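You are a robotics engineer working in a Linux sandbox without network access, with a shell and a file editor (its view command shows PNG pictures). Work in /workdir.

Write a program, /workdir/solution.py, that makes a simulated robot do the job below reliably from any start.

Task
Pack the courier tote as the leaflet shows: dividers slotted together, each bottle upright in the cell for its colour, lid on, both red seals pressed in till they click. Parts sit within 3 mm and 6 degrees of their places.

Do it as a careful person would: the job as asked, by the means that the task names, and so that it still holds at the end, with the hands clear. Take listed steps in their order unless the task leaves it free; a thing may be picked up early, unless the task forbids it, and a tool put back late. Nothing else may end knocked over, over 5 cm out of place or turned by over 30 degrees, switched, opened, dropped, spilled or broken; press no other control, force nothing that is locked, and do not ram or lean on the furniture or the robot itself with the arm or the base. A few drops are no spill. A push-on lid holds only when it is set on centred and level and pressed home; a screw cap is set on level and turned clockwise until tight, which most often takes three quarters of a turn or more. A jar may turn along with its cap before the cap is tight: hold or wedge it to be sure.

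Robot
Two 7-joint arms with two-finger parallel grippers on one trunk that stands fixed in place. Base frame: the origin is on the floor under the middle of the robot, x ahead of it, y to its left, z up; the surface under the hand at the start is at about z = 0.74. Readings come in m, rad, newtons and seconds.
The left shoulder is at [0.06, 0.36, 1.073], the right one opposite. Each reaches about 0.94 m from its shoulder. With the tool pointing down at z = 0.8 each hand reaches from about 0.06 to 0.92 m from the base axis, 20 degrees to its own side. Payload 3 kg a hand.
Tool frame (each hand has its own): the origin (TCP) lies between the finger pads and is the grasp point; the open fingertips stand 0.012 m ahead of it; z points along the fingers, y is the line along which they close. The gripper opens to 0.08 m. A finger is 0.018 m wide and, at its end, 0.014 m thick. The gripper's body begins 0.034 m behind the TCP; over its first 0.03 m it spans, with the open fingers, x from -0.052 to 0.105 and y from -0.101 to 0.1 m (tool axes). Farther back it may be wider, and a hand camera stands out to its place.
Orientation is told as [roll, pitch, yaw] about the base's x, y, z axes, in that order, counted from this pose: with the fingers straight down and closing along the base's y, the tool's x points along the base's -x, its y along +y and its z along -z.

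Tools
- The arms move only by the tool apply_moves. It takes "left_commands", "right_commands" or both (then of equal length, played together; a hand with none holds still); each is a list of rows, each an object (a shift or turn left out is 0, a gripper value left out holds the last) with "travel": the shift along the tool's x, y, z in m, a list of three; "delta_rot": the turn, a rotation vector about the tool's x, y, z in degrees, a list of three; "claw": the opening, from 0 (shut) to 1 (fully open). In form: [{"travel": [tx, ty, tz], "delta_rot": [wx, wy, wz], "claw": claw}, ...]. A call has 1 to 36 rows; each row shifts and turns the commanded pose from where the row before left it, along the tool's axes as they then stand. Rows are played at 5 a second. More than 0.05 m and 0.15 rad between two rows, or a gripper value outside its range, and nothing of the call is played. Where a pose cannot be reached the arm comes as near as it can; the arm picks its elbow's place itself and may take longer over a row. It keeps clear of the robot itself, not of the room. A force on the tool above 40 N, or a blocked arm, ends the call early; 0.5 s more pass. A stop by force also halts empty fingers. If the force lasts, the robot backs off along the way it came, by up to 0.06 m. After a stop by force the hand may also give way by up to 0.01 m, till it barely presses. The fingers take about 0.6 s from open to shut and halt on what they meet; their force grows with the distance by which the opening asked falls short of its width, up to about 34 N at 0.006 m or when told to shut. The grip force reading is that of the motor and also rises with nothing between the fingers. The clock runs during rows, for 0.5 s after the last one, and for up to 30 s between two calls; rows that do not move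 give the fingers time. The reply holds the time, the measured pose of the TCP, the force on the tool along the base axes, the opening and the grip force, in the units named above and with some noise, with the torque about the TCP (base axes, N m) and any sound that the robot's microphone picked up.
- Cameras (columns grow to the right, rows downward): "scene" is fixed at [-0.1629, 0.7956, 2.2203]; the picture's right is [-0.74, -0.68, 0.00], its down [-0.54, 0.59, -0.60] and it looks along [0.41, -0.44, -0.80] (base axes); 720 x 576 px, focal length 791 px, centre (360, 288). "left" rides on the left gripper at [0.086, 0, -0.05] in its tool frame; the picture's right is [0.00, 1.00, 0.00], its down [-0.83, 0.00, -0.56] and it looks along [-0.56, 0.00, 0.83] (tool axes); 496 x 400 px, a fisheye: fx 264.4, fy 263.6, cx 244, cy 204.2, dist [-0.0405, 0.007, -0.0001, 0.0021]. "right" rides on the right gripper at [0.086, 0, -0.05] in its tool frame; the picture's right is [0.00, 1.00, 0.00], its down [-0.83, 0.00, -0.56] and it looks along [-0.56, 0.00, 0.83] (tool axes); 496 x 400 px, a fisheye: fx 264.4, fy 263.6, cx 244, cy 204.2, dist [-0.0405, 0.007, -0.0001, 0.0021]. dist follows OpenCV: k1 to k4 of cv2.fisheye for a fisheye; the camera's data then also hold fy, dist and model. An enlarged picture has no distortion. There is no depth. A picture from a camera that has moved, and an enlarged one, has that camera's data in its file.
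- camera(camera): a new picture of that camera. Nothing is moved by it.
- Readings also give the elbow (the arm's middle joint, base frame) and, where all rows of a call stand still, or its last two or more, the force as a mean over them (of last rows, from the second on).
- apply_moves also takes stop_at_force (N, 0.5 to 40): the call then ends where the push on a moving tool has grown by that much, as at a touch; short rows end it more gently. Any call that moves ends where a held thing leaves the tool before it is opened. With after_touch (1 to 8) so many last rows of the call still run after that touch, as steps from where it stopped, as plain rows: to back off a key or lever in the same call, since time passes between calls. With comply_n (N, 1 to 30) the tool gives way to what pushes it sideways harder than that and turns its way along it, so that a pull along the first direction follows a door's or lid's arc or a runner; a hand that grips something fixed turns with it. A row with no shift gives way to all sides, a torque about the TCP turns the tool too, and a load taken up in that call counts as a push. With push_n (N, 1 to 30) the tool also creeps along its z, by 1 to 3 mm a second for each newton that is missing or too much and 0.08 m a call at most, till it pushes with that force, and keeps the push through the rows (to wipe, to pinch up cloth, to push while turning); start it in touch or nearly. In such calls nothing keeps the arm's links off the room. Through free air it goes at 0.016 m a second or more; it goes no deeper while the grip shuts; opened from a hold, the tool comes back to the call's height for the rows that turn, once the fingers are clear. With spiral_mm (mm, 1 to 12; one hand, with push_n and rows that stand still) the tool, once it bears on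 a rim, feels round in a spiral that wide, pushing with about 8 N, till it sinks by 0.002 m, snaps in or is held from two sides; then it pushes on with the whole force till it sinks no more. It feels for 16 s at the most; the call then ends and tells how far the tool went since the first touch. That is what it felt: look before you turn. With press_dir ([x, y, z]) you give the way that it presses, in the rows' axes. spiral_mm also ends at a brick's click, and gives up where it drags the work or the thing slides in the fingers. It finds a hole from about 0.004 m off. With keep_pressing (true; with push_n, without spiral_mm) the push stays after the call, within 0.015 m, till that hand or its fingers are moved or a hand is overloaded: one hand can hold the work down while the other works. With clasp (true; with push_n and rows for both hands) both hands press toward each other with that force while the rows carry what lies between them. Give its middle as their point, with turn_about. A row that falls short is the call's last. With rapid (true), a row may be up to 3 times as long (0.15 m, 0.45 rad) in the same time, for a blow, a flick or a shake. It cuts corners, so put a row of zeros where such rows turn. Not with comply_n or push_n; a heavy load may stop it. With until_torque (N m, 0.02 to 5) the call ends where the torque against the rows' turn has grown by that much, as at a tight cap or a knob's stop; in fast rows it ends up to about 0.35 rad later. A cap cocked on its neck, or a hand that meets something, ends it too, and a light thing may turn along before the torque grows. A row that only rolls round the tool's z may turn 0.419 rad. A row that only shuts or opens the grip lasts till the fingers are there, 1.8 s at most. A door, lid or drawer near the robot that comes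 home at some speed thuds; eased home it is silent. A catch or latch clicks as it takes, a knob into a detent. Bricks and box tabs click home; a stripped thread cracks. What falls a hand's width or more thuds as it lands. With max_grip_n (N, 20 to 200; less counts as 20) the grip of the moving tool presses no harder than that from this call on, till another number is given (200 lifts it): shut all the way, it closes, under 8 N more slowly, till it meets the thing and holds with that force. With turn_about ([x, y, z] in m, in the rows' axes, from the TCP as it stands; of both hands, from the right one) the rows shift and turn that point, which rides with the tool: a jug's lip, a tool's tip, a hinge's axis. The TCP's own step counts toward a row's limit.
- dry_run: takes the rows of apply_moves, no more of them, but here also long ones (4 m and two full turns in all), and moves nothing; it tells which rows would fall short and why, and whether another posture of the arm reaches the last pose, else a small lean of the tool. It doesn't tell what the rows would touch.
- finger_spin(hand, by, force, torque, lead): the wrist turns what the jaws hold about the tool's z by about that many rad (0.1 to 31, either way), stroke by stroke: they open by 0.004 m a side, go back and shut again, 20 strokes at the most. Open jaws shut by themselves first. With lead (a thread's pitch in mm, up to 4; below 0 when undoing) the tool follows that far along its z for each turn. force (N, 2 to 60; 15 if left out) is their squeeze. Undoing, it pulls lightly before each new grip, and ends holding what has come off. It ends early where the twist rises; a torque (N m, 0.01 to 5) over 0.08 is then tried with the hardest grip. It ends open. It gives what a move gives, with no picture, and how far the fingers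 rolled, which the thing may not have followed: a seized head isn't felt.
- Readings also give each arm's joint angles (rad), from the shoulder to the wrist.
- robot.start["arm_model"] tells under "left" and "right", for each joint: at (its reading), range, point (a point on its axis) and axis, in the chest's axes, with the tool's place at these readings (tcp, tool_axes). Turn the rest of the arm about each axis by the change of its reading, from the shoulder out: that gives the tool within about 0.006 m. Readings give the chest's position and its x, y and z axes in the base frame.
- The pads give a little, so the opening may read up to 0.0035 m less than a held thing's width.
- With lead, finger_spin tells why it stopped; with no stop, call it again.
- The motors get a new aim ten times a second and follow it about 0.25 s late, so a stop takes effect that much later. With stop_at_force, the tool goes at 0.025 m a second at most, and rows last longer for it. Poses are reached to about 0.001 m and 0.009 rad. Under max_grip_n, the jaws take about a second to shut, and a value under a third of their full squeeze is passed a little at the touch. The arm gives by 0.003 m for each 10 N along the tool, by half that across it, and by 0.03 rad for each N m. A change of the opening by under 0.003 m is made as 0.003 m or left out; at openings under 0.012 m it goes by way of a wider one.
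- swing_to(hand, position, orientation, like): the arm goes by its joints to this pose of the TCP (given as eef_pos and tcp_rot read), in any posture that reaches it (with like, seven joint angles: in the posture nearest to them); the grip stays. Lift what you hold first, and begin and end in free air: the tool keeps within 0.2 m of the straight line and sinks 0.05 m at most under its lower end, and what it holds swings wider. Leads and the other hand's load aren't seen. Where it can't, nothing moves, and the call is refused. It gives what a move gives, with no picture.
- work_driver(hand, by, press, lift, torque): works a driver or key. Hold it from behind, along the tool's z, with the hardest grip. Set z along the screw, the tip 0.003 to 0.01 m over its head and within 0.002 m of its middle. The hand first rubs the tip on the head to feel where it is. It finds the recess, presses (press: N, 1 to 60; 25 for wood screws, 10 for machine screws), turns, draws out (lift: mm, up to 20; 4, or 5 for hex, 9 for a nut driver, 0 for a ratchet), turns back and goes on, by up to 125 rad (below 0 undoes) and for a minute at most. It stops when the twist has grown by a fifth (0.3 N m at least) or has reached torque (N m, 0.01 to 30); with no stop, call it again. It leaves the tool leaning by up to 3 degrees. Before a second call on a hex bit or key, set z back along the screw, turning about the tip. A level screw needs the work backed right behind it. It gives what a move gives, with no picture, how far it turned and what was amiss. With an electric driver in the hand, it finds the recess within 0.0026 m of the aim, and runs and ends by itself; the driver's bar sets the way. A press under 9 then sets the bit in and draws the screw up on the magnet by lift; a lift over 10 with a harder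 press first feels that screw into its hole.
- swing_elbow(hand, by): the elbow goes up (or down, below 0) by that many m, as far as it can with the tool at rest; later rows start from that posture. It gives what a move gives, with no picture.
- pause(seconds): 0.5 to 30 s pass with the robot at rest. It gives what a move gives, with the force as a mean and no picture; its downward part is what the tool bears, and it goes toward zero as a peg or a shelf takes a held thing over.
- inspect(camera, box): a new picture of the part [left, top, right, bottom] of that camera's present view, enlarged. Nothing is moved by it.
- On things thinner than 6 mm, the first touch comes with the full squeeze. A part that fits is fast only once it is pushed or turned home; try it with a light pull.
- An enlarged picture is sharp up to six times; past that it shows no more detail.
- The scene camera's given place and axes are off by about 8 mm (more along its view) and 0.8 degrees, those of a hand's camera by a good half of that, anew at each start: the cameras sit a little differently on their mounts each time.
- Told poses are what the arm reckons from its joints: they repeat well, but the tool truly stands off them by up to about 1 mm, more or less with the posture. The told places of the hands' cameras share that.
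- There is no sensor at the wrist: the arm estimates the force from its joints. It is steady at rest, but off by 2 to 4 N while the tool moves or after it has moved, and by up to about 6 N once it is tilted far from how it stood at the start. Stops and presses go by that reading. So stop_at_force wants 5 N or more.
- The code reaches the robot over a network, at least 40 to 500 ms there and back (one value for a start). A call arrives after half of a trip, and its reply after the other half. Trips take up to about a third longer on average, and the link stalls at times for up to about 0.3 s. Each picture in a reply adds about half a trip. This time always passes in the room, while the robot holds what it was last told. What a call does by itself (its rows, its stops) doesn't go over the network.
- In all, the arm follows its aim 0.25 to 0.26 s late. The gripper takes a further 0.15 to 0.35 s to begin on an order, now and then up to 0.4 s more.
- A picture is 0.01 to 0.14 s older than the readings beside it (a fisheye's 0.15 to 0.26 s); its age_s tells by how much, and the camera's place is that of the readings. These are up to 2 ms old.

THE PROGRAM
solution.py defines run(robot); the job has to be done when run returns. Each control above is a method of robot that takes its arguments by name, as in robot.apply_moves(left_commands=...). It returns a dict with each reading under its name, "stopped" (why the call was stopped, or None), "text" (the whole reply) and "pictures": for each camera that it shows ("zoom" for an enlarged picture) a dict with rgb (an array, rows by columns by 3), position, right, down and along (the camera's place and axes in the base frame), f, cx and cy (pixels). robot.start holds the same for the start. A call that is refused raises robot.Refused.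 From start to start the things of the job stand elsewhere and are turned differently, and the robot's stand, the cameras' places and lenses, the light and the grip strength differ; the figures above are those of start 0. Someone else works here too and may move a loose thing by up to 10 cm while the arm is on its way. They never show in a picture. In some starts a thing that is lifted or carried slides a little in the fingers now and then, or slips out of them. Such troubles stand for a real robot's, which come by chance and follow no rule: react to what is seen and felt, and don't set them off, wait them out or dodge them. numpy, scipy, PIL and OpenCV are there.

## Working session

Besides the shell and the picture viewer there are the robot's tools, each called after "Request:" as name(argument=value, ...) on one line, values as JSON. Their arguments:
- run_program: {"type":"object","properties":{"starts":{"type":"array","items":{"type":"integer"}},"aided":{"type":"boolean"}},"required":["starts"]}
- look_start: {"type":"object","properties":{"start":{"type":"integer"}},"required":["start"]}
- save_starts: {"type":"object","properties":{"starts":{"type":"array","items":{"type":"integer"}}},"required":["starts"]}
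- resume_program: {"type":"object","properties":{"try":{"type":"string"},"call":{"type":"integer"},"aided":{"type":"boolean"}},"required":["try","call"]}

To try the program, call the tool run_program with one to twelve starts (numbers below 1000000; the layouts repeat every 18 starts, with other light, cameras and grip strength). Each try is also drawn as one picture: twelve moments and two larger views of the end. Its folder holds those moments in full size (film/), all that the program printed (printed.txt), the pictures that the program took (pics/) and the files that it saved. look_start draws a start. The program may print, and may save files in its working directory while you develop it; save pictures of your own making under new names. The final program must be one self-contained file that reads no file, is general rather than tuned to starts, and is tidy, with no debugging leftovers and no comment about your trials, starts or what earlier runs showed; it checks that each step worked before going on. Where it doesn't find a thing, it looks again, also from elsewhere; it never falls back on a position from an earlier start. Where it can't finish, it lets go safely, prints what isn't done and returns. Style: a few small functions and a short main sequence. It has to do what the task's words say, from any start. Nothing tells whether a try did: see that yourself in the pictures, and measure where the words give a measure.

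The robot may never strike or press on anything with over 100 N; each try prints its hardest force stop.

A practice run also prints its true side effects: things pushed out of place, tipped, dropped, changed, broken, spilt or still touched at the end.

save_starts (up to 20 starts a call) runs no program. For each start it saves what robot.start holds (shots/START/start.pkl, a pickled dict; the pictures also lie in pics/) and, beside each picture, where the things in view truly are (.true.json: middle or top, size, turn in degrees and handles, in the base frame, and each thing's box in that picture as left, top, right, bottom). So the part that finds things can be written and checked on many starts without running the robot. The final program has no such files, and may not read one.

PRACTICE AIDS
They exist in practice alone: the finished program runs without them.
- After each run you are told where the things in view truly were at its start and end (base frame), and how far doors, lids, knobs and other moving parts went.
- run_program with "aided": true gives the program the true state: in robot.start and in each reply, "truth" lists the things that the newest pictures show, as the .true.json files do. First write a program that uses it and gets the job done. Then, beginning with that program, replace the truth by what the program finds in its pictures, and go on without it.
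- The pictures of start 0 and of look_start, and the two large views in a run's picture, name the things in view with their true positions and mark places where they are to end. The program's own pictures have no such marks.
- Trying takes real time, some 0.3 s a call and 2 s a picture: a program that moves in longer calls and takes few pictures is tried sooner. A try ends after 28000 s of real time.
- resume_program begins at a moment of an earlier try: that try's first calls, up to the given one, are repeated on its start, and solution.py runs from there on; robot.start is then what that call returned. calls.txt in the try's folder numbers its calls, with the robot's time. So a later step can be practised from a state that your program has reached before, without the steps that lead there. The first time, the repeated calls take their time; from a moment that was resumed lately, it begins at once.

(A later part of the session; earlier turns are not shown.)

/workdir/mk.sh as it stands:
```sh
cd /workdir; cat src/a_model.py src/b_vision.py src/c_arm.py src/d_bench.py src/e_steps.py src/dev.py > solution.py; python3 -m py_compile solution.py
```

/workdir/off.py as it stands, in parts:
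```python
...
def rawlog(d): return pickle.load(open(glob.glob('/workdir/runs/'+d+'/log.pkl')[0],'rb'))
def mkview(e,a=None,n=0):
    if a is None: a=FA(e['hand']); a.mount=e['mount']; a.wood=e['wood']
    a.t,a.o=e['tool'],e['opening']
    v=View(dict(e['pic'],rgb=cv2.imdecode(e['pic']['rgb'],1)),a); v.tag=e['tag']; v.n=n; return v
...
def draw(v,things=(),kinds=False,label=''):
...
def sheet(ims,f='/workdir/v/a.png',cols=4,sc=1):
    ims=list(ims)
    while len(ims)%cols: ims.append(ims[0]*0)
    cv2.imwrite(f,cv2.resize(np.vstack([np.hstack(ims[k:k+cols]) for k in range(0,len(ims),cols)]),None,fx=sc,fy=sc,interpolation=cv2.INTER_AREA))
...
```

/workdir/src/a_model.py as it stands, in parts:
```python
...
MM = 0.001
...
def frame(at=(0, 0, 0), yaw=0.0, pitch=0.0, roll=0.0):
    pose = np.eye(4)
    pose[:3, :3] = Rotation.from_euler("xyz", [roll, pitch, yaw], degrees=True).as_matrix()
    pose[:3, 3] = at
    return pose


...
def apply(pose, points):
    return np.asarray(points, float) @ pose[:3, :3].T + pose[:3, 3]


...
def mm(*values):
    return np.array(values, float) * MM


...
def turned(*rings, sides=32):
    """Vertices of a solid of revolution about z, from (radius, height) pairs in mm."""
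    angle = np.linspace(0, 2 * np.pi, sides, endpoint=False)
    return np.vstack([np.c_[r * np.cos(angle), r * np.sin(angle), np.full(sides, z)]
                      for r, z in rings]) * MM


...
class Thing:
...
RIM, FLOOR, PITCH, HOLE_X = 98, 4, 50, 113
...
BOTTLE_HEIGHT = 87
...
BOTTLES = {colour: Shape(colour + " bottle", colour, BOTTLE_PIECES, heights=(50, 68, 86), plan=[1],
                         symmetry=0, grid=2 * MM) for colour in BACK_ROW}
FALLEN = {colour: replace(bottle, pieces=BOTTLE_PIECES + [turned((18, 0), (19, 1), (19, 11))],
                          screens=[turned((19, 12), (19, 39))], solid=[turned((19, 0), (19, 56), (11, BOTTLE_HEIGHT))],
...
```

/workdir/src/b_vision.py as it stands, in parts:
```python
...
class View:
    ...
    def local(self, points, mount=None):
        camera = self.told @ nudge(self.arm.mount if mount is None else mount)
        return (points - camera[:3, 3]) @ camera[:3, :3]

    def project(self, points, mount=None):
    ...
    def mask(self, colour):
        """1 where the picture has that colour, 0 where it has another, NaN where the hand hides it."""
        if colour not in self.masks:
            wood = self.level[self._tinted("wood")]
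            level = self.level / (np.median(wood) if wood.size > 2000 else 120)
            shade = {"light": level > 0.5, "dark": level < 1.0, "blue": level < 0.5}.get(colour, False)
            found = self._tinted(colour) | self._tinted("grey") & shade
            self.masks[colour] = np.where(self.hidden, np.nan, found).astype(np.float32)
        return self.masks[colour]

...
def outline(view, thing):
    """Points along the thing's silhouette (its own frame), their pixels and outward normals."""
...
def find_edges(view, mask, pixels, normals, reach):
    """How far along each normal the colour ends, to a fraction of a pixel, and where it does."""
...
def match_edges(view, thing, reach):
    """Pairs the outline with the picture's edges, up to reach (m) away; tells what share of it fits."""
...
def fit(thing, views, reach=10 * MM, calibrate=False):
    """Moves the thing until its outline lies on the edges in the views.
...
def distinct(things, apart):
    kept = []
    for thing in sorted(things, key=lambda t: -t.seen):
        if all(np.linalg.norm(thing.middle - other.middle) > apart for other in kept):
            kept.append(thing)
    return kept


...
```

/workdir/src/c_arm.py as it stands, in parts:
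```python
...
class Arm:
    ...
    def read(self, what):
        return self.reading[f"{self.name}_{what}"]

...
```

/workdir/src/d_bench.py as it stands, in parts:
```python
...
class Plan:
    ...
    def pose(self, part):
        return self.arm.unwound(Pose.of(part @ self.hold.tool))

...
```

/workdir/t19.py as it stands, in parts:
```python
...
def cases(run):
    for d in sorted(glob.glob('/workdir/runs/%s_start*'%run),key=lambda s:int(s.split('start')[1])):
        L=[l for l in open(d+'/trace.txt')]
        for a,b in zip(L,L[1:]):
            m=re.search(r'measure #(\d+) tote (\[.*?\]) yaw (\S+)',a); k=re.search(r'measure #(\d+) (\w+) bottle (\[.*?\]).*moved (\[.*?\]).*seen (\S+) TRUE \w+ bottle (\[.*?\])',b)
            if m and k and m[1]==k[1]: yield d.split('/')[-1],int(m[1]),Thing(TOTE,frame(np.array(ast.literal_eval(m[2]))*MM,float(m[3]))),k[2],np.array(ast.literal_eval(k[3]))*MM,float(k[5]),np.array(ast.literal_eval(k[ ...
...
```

View /workdir/v/a.png

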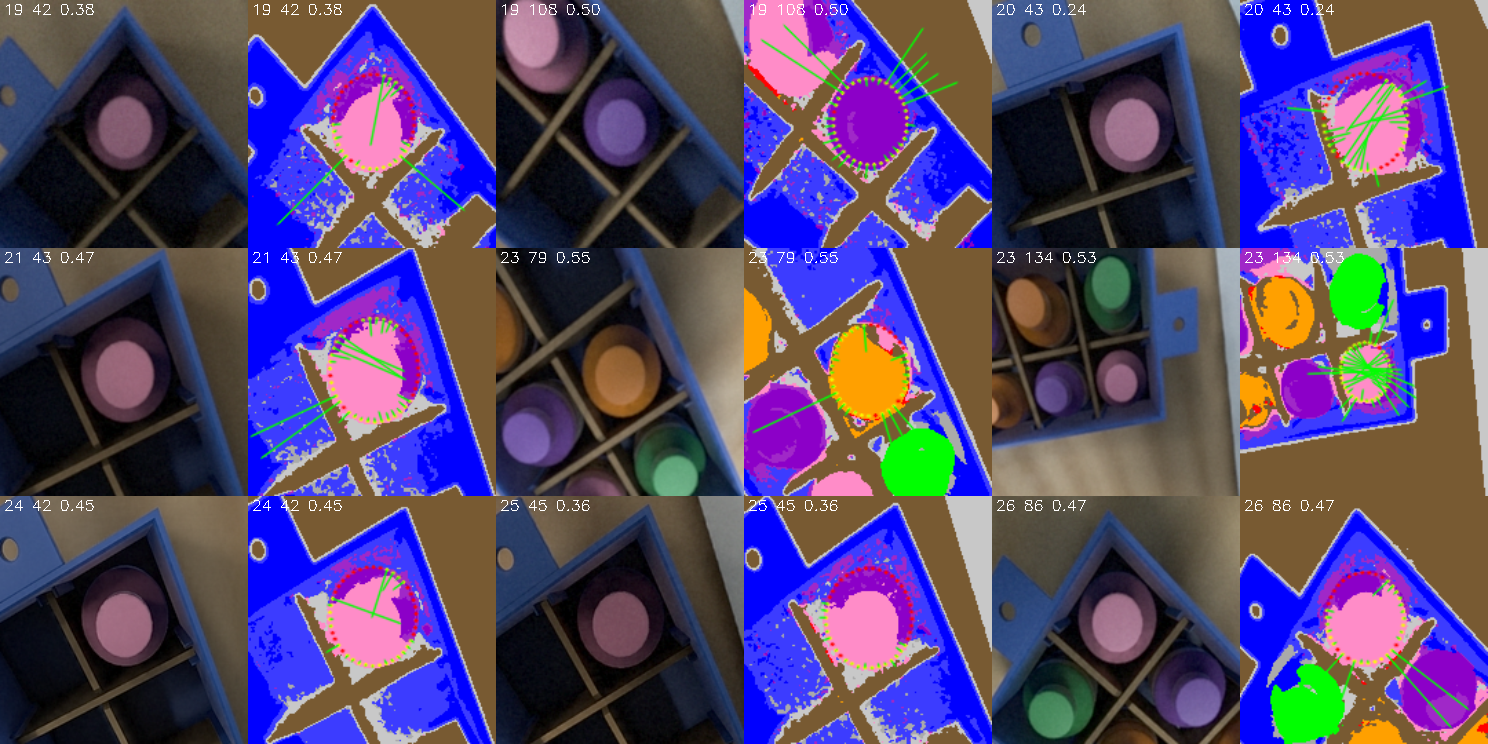

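```bash
cd /workdir && python3 - <<'E'
p='src/a_model.py'; s=open(p).read()
s=s.replace('''FALLEN = {''','''CAPS = {colour: replace(bottle, colour="lit " + colour, pieces=[turned((10.8, BOTTLE_HEIGHT))], plan=None,
                        heights=(FLOOR + BOTTLE_HEIGHT,), rest=frame(mm(0, 0, FLOOR)))
        for colour, bottle in BOTTLES.items()}      # all that shows well of a bottle in the tote
FALLEN = {''')
open(p,'w').write(s)
p='src/b_vision.py'; s=open(p).read()
s=s.replace('''        if colour not in self.masks:
            wood''','''        if colour.startswith("lit "):
            level = self.level * self.mask(colour[4:])
            brightest = cv2.dilate(np.nan_to_num(level), np.ones((int(self.lens["f"] / 20) | 1,) * 2))
            return np.clip((level / (brightest + 1) - 0.74) / 0.14, 0, 1)
        if colour not in self.masks:
            wood''')
s=s.replace("np.linalg.norm(thing.middle - other.middle) > apart","np.linalg.norm((thing.middle - other.middle)[:2]) > apart")
open(p,'w').write(s)
E
cat > t20.py <<'E'
from t19 import *
C=list(cases('011')); R={}; logs={}; ims=[]
for run,n,tote,c,at,s,tr in C:
    if run not in logs: logs={run:rawlog(run)}
    v=mkview(logs[run][n],n=n); p=apply(np.linalg.inv(tote.pose),tr)[:2]; cell=(np.floor(p/.05)+.5)*.05
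    th=fit(Thing(CAPS[c],tote.pose@frame((*cell,.004))),[v],8*MM); s2=match_edges(v,th,3*MM)[1]
    pts,px,nn=outline(v,th); sh,f=find_edges(v,v.mask(th.shape.colour),px,nn,3); sc=v.lens['f']/np.linalg.norm(v.local(th.middle))
    R.setdefault(c,[]).append([s2,np.linalg.norm((th.at-tr)[:2])*1000,np.median(sh[f])/sc*1000,np.linalg.norm(apply(np.linalg.inv(tote.pose),th.at)[:2]-cell)*1000])
    if s2<0.75 or R[c][-1][1]>1.8:
        x,y=np.int32(v.project(th.middle)); im=cv2.copyMakeBorder(draw(v,[th]),60,60,60,60,0)[y:y+120,x:x+120]; im=cv2.resize(im,(248,248)); cv2.putText(im,'%s %d %.2f %.1f'%(run[9:],n,s2,R[c][-1][1]),(3,14),0,.5,(255,255,255)); ims.append(im)
for c in R: print(c,len(R[c]),'seen',np.percentile(np.array(R[c])[:,0],[0,10,50]).round(2),'err',np.percentile(np.array(R[c])[:,1],[50,90,100]).round(1),'dr',np.median(np.array(R[c])[:,2]).round(2),'off',np.percentile(np.array(R[c])[:,3],[50,90,100]).round(1))
if ims: sheet(ims[:12],cols=6)
E
python3 t20.py
```

```text
pink 56 seen [0.84 1.   1.  ] err [0.6 1.2 1.7] dr -0.15 off [0.8 1.7 3.6]
purple 25 seen [0.84 0.92 1.  ] err [0.6 1.3 1.6] dr -0.15 off [0.8 1.3 1.9]
orange 24 seen [0.72 0.78 1.  ] err [0.5 1.3 1.5] dr -0.12 off [1.  1.5 2. ]
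green 34 seen [0.81 0.98 1.  ] err [0.6 1.3 1.5] dr -0.15 off [0.7 1.7 2.1]
```

View /workdir/v/a.png

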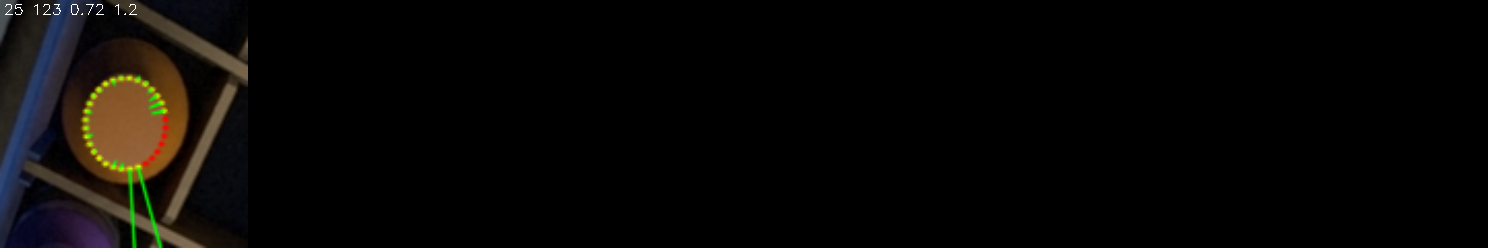

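```bash
cd /workdir && cat src/a_model.py && cat src/b_vision.py
```

```text
"""Packs the courier tote: dividers, bottles, lid and seals, guided by the hand cameras."""
from contextlib import suppress
from dataclasses import dataclass, field, replace
from functools import lru_cache
from itertools import islice, product

import cv2
import numpy as np
from scipy.ndimage import correlate1d, map_coordinates, minimum_filter1d
from scipy.optimize import least_squares
from scipy.spatial import ConvexHull
from scipy.spatial.transform import Rotation

# ------------------------------------------------------------------ geometry

MM = 0.001
TABLE = 0.74
CRUISE = TABLE + 0.21
WORK_AREA = ((0.22, 1.04), (-0.66, 0.70))
DOWN = np.diag([-1.0, 1.0, -1.0, 1.0])


def frame(at=(0, 0, 0), yaw=0.0, pitch=0.0, roll=0.0):
    pose = np.eye(4)
    pose[:3, :3] = Rotation.from_euler("xyz", [roll, pitch, yaw], degrees=True).as_matrix()
    pose[:3, 3] = at
    return pose


def nudge(six):
    pose = np.eye(4)
    pose[:3, :3] = Rotation.from_rotvec(six[3:]).as_matrix()
    pose[:3, 3] = six[:3]
    return pose


def apply(pose, points):
    return np.asarray(points, float) @ pose[:3, :3].T + pose[:3, 3]


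def heading(vector):
    return np.degrees(np.arctan2(vector[1], vector[0]))


def wrap(angle):
    return (angle + 180) % 360 - 180


def mm(*values):
    return np.array(values, float) * MM


def box(x, y, z):
    """Corners of a box, from its (low, high) limits in mm."""
    return np.array(list(product(x, y, z)), float) * MM


def turned(*rings, sides=32):
    """Vertices of a solid of revolution about z, from (radius, height) pairs in mm."""
    angle = np.linspace(0, 2 * np.pi, sides, endpoint=False)
    return np.vstack([np.c_[r * np.cos(angle), r * np.sin(angle), np.full(sides, z)]
                      for r, z in rings]) * MM


# ------------------------------------------------------------------ the parts

@dataclass(eq=False)
class Shape:
    """A part as convex pieces, with what is needed to find it from above."""
    name: str
    colour: str
    pieces: list                # those that show its colour
    solid: list = None          # those that the hand has to keep off, if they differ
    screens: list = ()          # pieces of another colour that may hide some of it
    heights: tuple = ()         # mm over the table at which its plan shows its colour
    plan: list = None           # the pieces that make up this plan, if not all
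    symmetry: int = 360         # degrees after which it looks the same; 0 if round
    grid: float = 4 * MM
    rest: np.ndarray = field(default_factory=frame)


ON_TABLE = (30 * MM, 30 * MM, 0, 0, 0, 0.3)
ASKEW = (30 * MM, 30 * MM, 15 * MM, 0.3, 0.3, 0.3)


@dataclass(eq=False)
class Thing:
    shape: Shape
    pose: np.ndarray
    seen: float = 0.0           # share of its outline that the pictures confirm
    spread: tuple = ON_TABLE    # how far a fit may shift it along and turn it about the base's axes

    @property
    def at(self):
        return self.pose[:3, 3]

    @property
    def yaw(self):
        return heading((self.pose @ np.linalg.inv(self.shape.rest))[:3, 0])

    @property
    def middle(self):
        corners = self.corners()
        return (corners.min(0) + corners.max(0)) / 2

    def corners(self):
        return apply(self.pose, np.vstack(self.shape.pieces))


RIM, FLOOR, PITCH, HOLE_X = 98, 4, 50, 113
TABS = [box((101 * end, 124 * end), (-14.8, 14.8), (RIM - 5, RIM)) for end in (1, -1)]
WALLS = ([box((-101, 101), (48.5 * side, 51 * side), (0, RIM)) for side in (1, -1)]
         + [box((98.5 * end, 101 * end), (-51, 51), (0, RIM)) for end in (1, -1)])
TOTE = Shape("tote", "blue", [box((-101, 101), (-51, 51), (0, RIM))] + TABS, WALLS + TABS,
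             heights=(3, RIM), plan=[0], symmetry=180)
LID_LIP, LID_TOP, HANDLE_TOP = 6, 9, 27
LID = Shape("lid", "light", [box((-124, 124), (-51, 51), (LID_LIP + 1, LID_TOP)),
                             box((-35, 35), (-7, 7), (LID_TOP, HANDLE_TOP))],
            heights=(LID_TOP,), symmetry=180)
RACK_SLOTS, RACK_FLOOR, DIVIDER_HEIGHT = (66, 22, -22, -66), 5, 60
RACK = Shape("rack", "dark", [box((-88.5, 88.5), (-55, 55), (0, 20)), box((-88.5, 29.5), (-95.5, -55), (0, 26))],
             screens=[box((slot - 3, slot + 3), (-half, half), (RACK_FLOOR, RACK_FLOOR + DIVIDER_HEIGHT))
                      for slot, half in zip(RACK_SLOTS, (98, 48, 48, 48))], heights=(12,))
LONG_DIVIDER = Shape("long divider", "wood", [box((-97, 97), (-1.5, 1.5), (0, DIVIDER_HEIGHT))], symmetry=180)
SHORT_DIVIDER = Shape("short divider", "wood", [box((-47, 47), (-1.5, 1.5), (0, DIVIDER_HEIGHT))], symmetry=180)
BOTTLE_HEIGHT = 87
BOTTLE_PIECES = [turned((19, 40), (19, 56), (9, 68)), turned((11, 69), (11, 86), (10, BOTTLE_HEIGHT))]
BACK_ROW = ("pink", "purple", "orange", "green")    # from the left; the front row is its reverse
BOTTLES = {colour: Shape(colour + " bottle", colour, BOTTLE_PIECES, heights=(50, 68, 86), plan=[1],
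                         symmetry=0, grid=2 * MM) for colour in BACK_ROW}
CAPS = {colour: replace(bottle, colour="lit " + colour, pieces=[turned((10.8, BOTTLE_HEIGHT))], plan=None,
                        heights=(FLOOR + BOTTLE_HEIGHT,), rest=frame(mm(0, 0, FLOOR)))
        for colour, bottle in BOTTLES.items()}      # all that shows well of a bottle in the tote
FALLEN = {colour: replace(bottle, pieces=BOTTLE_PIECES + [turned((18, 0), (19, 1), (19, 11))],
                          screens=[turned((19, 12), (19, 39))], solid=[turned((19, 0), (19, 56), (11, BOTTLE_HEIGHT))],
                          heights=(19,), plan=None, symmetry=360, rest=frame(mm(44, 0, 19), pitch=-90))
          for colour, bottle in BOTTLES.items()}
SEAL_TIP = 28
SEAL = Shape("seal", "red", [turned((8, -8), (8, 8)), turned((2.5, -8), (2.5, -23), (0.9, -SEAL_TIP))],
             heights=(8,), grid=1.5 * MM, rest=frame(mm(0, 0, 8), pitch=-90))

# ------------------------------------------------------------------ pictures

# log(R/G) and log(B/G) of each colour, counted from those of the table's wood
TINTS = [("wood", 0, 0), ("grey", -0.17, 0.3), ("grey", -0.33, 0.45), ("blue", -0.7, 1.0), ("blue", -0.22, 0.64),
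         ("red", 0.85, 0.15), ("green", -0.9, -0.22), ("orange", 0.38, -0.58), ("purple", 0.23, 1.08),
         ("purple", 0.1, 0.76), ("pink", 0.3, 0.53)]


def hand_pieces(opening):
    """The hand as boxes in the tool frame: fingers first, then body, camera and wrist."""
    gap = opening / MM / 2
    fingers = [box(x, (side * (gap + a), side * (gap + b)), z) for side in (1, -1)
               for x, (a, b), z in [((-9, 9), (0, 14.5), (-8, 12)), ((-10, 10), (8, 20), (-14, -8)),
                                    ((-10.5, 10.5), (11, 26), (-36, -14))]]
    return fingers + [box((-23, 23), (-103, 103), (-70, -34)), box((-30, 30), (-105, 105), (-125, -70)),
                      box((-53, -23), (-50, 50), (-85, -44)), box((-45, 45), (-45, 90), (-200, -110)),
                      box((30, 112), (-15, 15), (-100, -47))]


class View:
    """A hand camera's picture, with its colours sorted and its lens model."""

    def __init__(self, picture, arm):
        self.lens, self.arm = picture, arm
        self.told = np.eye(4)
        axes = np.array([picture["right"], picture["down"], picture["along"]]).T
        self.told[:3, :3], self.told[:3, 3] = Rotation.from_matrix(axes).as_matrix(), picture["position"]
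        self.tool = arm.tool()
        rgb = picture["rgb"].astype(np.float32)
        self.linear = (rgb / 255) ** 2.2
        soft = cv2.GaussianBlur(rgb, (0, 0), 0.8) + 4
        self.tint = np.log(soft[..., [0, 2]] / soft[..., 1:2])
        self.level = soft.max(2)
        self.hidden = np.zeros(self.level.shape, np.uint8)
        self.hide(self.tool, hand_pieces(arm.opening())[:6])
        if arm.wood is None:
            arm.wood = np.median(self.tint[self._woodlike()], axis=0)
        self.kind = np.argmin([((self.tint - arm.wood - np.float32(t[1:])) ** 2).sum(2) for t in TINTS], axis=0)

    def _woodlike(self):
        red, blue = self.tint[..., 0], self.tint[..., 1]
        return (red > 0) & (red < 0.45) & (blue < -0.13) & (blue > -0.75) & (self.level > 40)

    def _tinted(self, colour):
        return np.array([tint[0] == colour for tint in TINTS])[self.kind]

    def hide(self, pose, pieces):
        """Marks what lies behind those pieces as not to be seen."""
        for piece in pieces:
            hull = cv2.convexHull(np.int32(np.clip(self.project(apply(pose, piece)), -9000, 9000)))
            cv2.fillConvexPoly(self.hidden, hull, 1)
        self.masks = {}

    def local(self, points, mount=None):
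        camera = self.told @ nudge(self.arm.mount if mount is None else mount)
        return (points - camera[:3, 3]) @ camera[:3, :3]

    def project(self, points, mount=None):
        local, lens = self.local(points, mount), self.lens
        if "dist" in lens:
            radius = np.hypot(local[..., 0], local[..., 1]) + 1e-9
            angle = np.arctan2(radius, local[..., 2])
            scale = angle * np.polyval([*lens["dist"][::-1], 1], np.minimum(angle, 1.4) ** 2) / radius
        else:
            scale = 1 / np.maximum(local[..., 2], 1e-3)
        focal = [lens["f"], lens.get("fy", lens["f"])]
        return local[..., :2] * scale[..., None] * focal + [lens["cx"] - 0.5, lens["cy"] - 0.5]

    def mask(self, colour):
        """1 where the picture has that colour, 0 where it has another, NaN where the hand hides it."""
        if colour.startswith("lit "):
            level = self.level * self.mask(colour[4:])
            brightest = cv2.dilate(np.nan_to_num(level), np.ones((int(self.lens["f"] / 20) | 1,) * 2))
            return np.clip((level / (brightest + 1) - 0.74) / 0.14, 0, 1)
        if colour not in self.masks:
            wood = self.level[self._tinted("wood")]
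            level = self.level / (np.median(wood) if wood.size > 2000 else 120)
            shade = {"light": level > 0.5, "dark": level < 1.0, "blue": level < 0.5}.get(colour, False)
            found = self._tinted(colour) | self._tinted("grey") & shade
            self.masks[colour] = np.where(self.hidden, np.nan, found).astype(np.float32)
        return self.masks[colour]

    def sample(self, image, points):
        u, v = np.moveaxis(np.float32(self.project(points)), -1, 0)
        return cv2.remap(image, u, v, cv2.INTER_LINEAR, borderValue=np.nan)


# ------------------------------------------------------------------ fitting outlines

def outline(view, thing):
    """Points along the thing's silhouette (its own frame), their pixels and outward normals."""
    flats = [view.local(apply(thing.pose, piece)) for piece in [*thing.shape.pieces, *thing.shape.screens]]
    flats = [np.float32(1000 * p[:, :2] / np.maximum(p[:, 2:], 5 * MM)) for p in flats]
    hulls = [cv2.convexHull(flat, returnPoints=False)[:, 0] for flat in flats]
    points, tangents = [], []
    for k, (piece, hull) in enumerate(zip(thing.shape.pieces, hulls)):
        others = [flats[j][hulls[j]] for j in range(len(hulls)) if j != k]
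        loop = piece[np.r_[hull, hull[0]]]
        lengths = np.linalg.norm(np.diff(view.project(apply(thing.pose, loop)), axis=0), axis=1)
        count = int(np.clip(lengths.sum() / 5, 32, 300))
        marks = np.interp((np.arange(count) + 0.5) / count * lengths.sum(), np.r_[0, lengths.cumsum()], range(len(loop)))
        edges = np.minimum(marks.astype(int), len(hull) - 1)
        sides = np.diff(loop, axis=0)[edges]
        along = loop[edges] + (marks - edges)[:, None] * sides
        for point, side, (x, y, z) in zip(along, sides, view.local(apply(thing.pose, along))):
            if z > 5 * MM and all(cv2.pointPolygonTest(other, (1000 * x / z, 1000 * y / z), True)
                                  < -2000 / view.lens["f"] for other in others):
                points.append(point)
                tangents.append(side)
    points, tangents = np.reshape(points, (-1, 3)), np.reshape(tangents, (-1, 3))
    pixels = view.project(apply(thing.pose, points))
    step = view.project(apply(thing.pose, points + 1e-3 * tangents)) - pixels
    step /= np.linalg.norm(step, axis=1, keepdims=True) + 1e-12
    return points, pixels, np.c_[step[:, 1], -step[:, 0]]


def profiles(image, pixels, normals, offsets, **how):
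    at = pixels[:, None] + offsets[..., None] * normals[:, None]
    return map_coordinates(image, [at[..., 1], at[..., 0]], order=1, **how)


def find_edges(view, mask, pixels, normals, reach):
    """How far along each normal the colour ends, to a fraction of a pixel, and where it does."""
    offsets = np.arange(-reach - 3, reach + 3.1, 0.5)
    inside = profiles(mask, pixels, normals, offsets[None], cval=np.nan)
    drop = np.nan_to_num(correlate1d(inside, np.r_[np.ones(4), 0, 0, 0, -np.ones(4)] / 4))[:, 6:-6]
    offsets = offsets[6:-6]
    best = (correlate1d(drop, [0.25, 0.5, 0.25]) - 0.25 * np.abs(offsets) / reach).argmax(1)
    shift, window = offsets[best], np.arange(-3, 3.1, 0.25)
    for _ in range(2):
        colour = np.stack([profiles(view.linear[..., c], pixels, normals, shift[:, None] + window,
                                    mode="nearest") for c in range(3)], axis=-1)
        outer = colour[:, -3:].mean(1, keepdims=True)
        contrast = colour[:, :3].mean(1, keepdims=True) - outer
        share = ((colour - outer) * contrast).sum(2) / ((contrast ** 2).sum(2) + 1e-12)
        shift = shift + np.clip(4.25 * (np.clip(share[:, 4:-4], -0.2, 1.2).mean(1) - 0.5), -1.5, 1.5)
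    return shift, drop[np.arange(len(best)), best] > 0.65


def match_edges(view, thing, reach):
    """Pairs the outline with the picture's edges, up to reach (m) away; tells what share of it fits."""
    points, pixels, normals = outline(view, thing)
    mask = view.mask(thing.shape.colour)
    scale = view.lens["f"] / max(np.linalg.norm(view.local(thing.middle)), 0.05)
    shift, found = find_edges(view, mask, pixels, normals, np.clip(round(reach * scale), 2, 60))
    close = found & (np.abs(shift) < max(1.3, 0.47 * reach * scale))
    shown = np.isfinite(profiles(mask, pixels, normals, np.array([[-3, 3]]), cval=np.nan)).all(1)
    targets = pixels + shift[:, None] * normals
    return ((view, points[found], targets[found], normals[found]),
            close.sum() / max(shown.sum(), 0.6 * len(points), 1))


SURE = 0.5                      # share of its outline from which a thing counts as seen
MOUNT_ERROR = np.array([5 * MM] * 3 + [0.008] * 3)


def fit(thing, views, reach=10 * MM, calibrate=False):
    """Moves the thing until its outline lies on the edges in the views.

    With calibrate, the place of the views' camera on its hand is found as well.
    """
    about = frame(thing.middle)
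    start, arm = np.linalg.inv(about) @ thing.pose, views[0].arm
    spread = np.r_[thing.spread, MOUNT_ERROR * calibrate]
    if thing.shape.symmetry == 0:
        spread[5] = 0
    free = spread > 0
    value = np.r_[np.zeros(6), arm.mount][free] / spread[free]

    def unpack(value):
        full = np.zeros(12)
        full[free] = value * spread[free]
        return about @ nudge(full[:6]) @ start, full[6:] if calibrate else None

    def misses(value, matches):
        pose, mount = unpack(value)
        return np.concatenate([((view.project(apply(pose, points), mount) - targets) * normals).sum(1)
                               for view, points, targets, normals in matches] + [0.5 * value])

    for share, softness in ((1, 4.0), (0.6, 2.0), (0.3, 1.0), (0.12, 0.5)):
        matches = [match_edges(view, thing, reach * share)[0] for view in views]
        value = least_squares(misses, value, args=(matches,), loss="cauchy", f_scale=softness,
                              max_nfev=30).x
        thing.pose, mount = unpack(value)
        if calibrate:
            arm.mount = mount
    thing.seen = np.mean(sorted(match_edges(view, thing, 1.5 * MM)[1] for view in views)[-2:])
    return thing


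# ------------------------------------------------------------------ finding things

def template(shape, yaw):
    """Weights that reward the shape's colour inside its plan and punish it just outside."""
    pose = frame(yaw=yaw) @ shape.rest
    plan = [apply(pose, shape.pieces[k])[:, :2] / shape.grid for k in shape.plan or range(len(shape.pieces))]
    half = int(np.abs(np.vstack(plan)).max()) + 6
    inside = np.zeros((2 * half + 1,) * 2, np.uint8)
    for points in plan:
        cv2.fillConvexPoly(inside, cv2.convexHull(np.int32((points + half) * 16)), 1, shift=4)
    ring = cv2.dilate(inside, np.ones((9, 9))) - cv2.dilate(inside, np.ones((3, 3)))
    return np.float32(inside / inside.sum() - ring / ring.sum())


def plan_of(view, shape, lift=0):
    """A grid over the table, and where on it the view shows the shape's colour at the shape's heights."""
    x, y = np.meshgrid(*[np.arange(low, high, shape.grid) for low, high in WORK_AREA])
    mask = view.mask(shape.colour)
    layers = [view.sample(mask, np.dstack([x, y, np.full(x.shape, TABLE + (lift + h) * MM)]))
              for h in shape.heights]
    return x, y, np.nan_to_num(np.min(layers, axis=0))


def spots(view, shape):
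    """The places of all patches of the shape's colour."""
    x, y, plan = plan_of(view, shape)
    count, labels = cv2.connectedComponents(np.uint8(plan > 0.5))
    return [np.array([x[labels == k].mean(), y[labels == k].mean(), TABLE + shape.heights[0] * MM])
            for k in range(1, count) if (labels == k).sum() > 8]


def guesses(view, shape, count, lift):
    """Rough poses at which the view shows the shape's plan in its colour, best first."""
    x, y, plan = plan_of(view, shape, lift)
    left, top, width, height = cv2.boundingRect(np.uint8(plan > 0.5))
    x, y, plan = (grid[max(top - 9, 0):top + height + 9, max(left - 9, 0):left + width + 9] for grid in (x, y, plan))
    yaws = np.arange(0, shape.symmetry or 1, 4 if shape.grid > 3 * MM else 15)
    scores = np.array([cv2.filter2D(plan, -1, template(shape, yaw), borderType=cv2.BORDER_CONSTANT)
                       for yaw in yaws])
    best, apart = scores.max(0), np.ptp(np.vstack(shape.pieces), axis=0)[:2].max() * 0.6
    for _ in range(count):
        cell = np.unravel_index(best.argmax(), best.shape)
        if best[cell] < 0.3:
            return
        at = (x[cell], y[cell], TABLE + lift * MM)
        yield Thing(shape, frame(at, yaws[scores[:, cell[0], cell[1]].argmax()]) @ shape.rest)
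        best[np.hypot(x - at[0], y - at[1]) < max(apart, 0.02)] = 0


def distinct(things, apart):
    kept = []
    for thing in sorted(things, key=lambda t: -t.seen):
        if all(np.linalg.norm((thing.middle - other.middle)[:2]) > apart for other in kept):
            kept.append(thing)
    return kept


def detect(views, shape, count=1, lift=0, spread=ON_TABLE):
    """The things of that shape, about lift mm over the table, whose outline the views confirm; best seen first."""
    found = [fit(replace(guess, spread=spread), [view]) for view in views
             for guess in guesses(view, shape, count + 1, lift)]
    found = [fit(thing, views, 4 * MM) for thing in distinct(found, 0.015)[:count + 3]]
    return distinct([thing for thing in found if thing.seen > SURE], 0.03)[:count]
```

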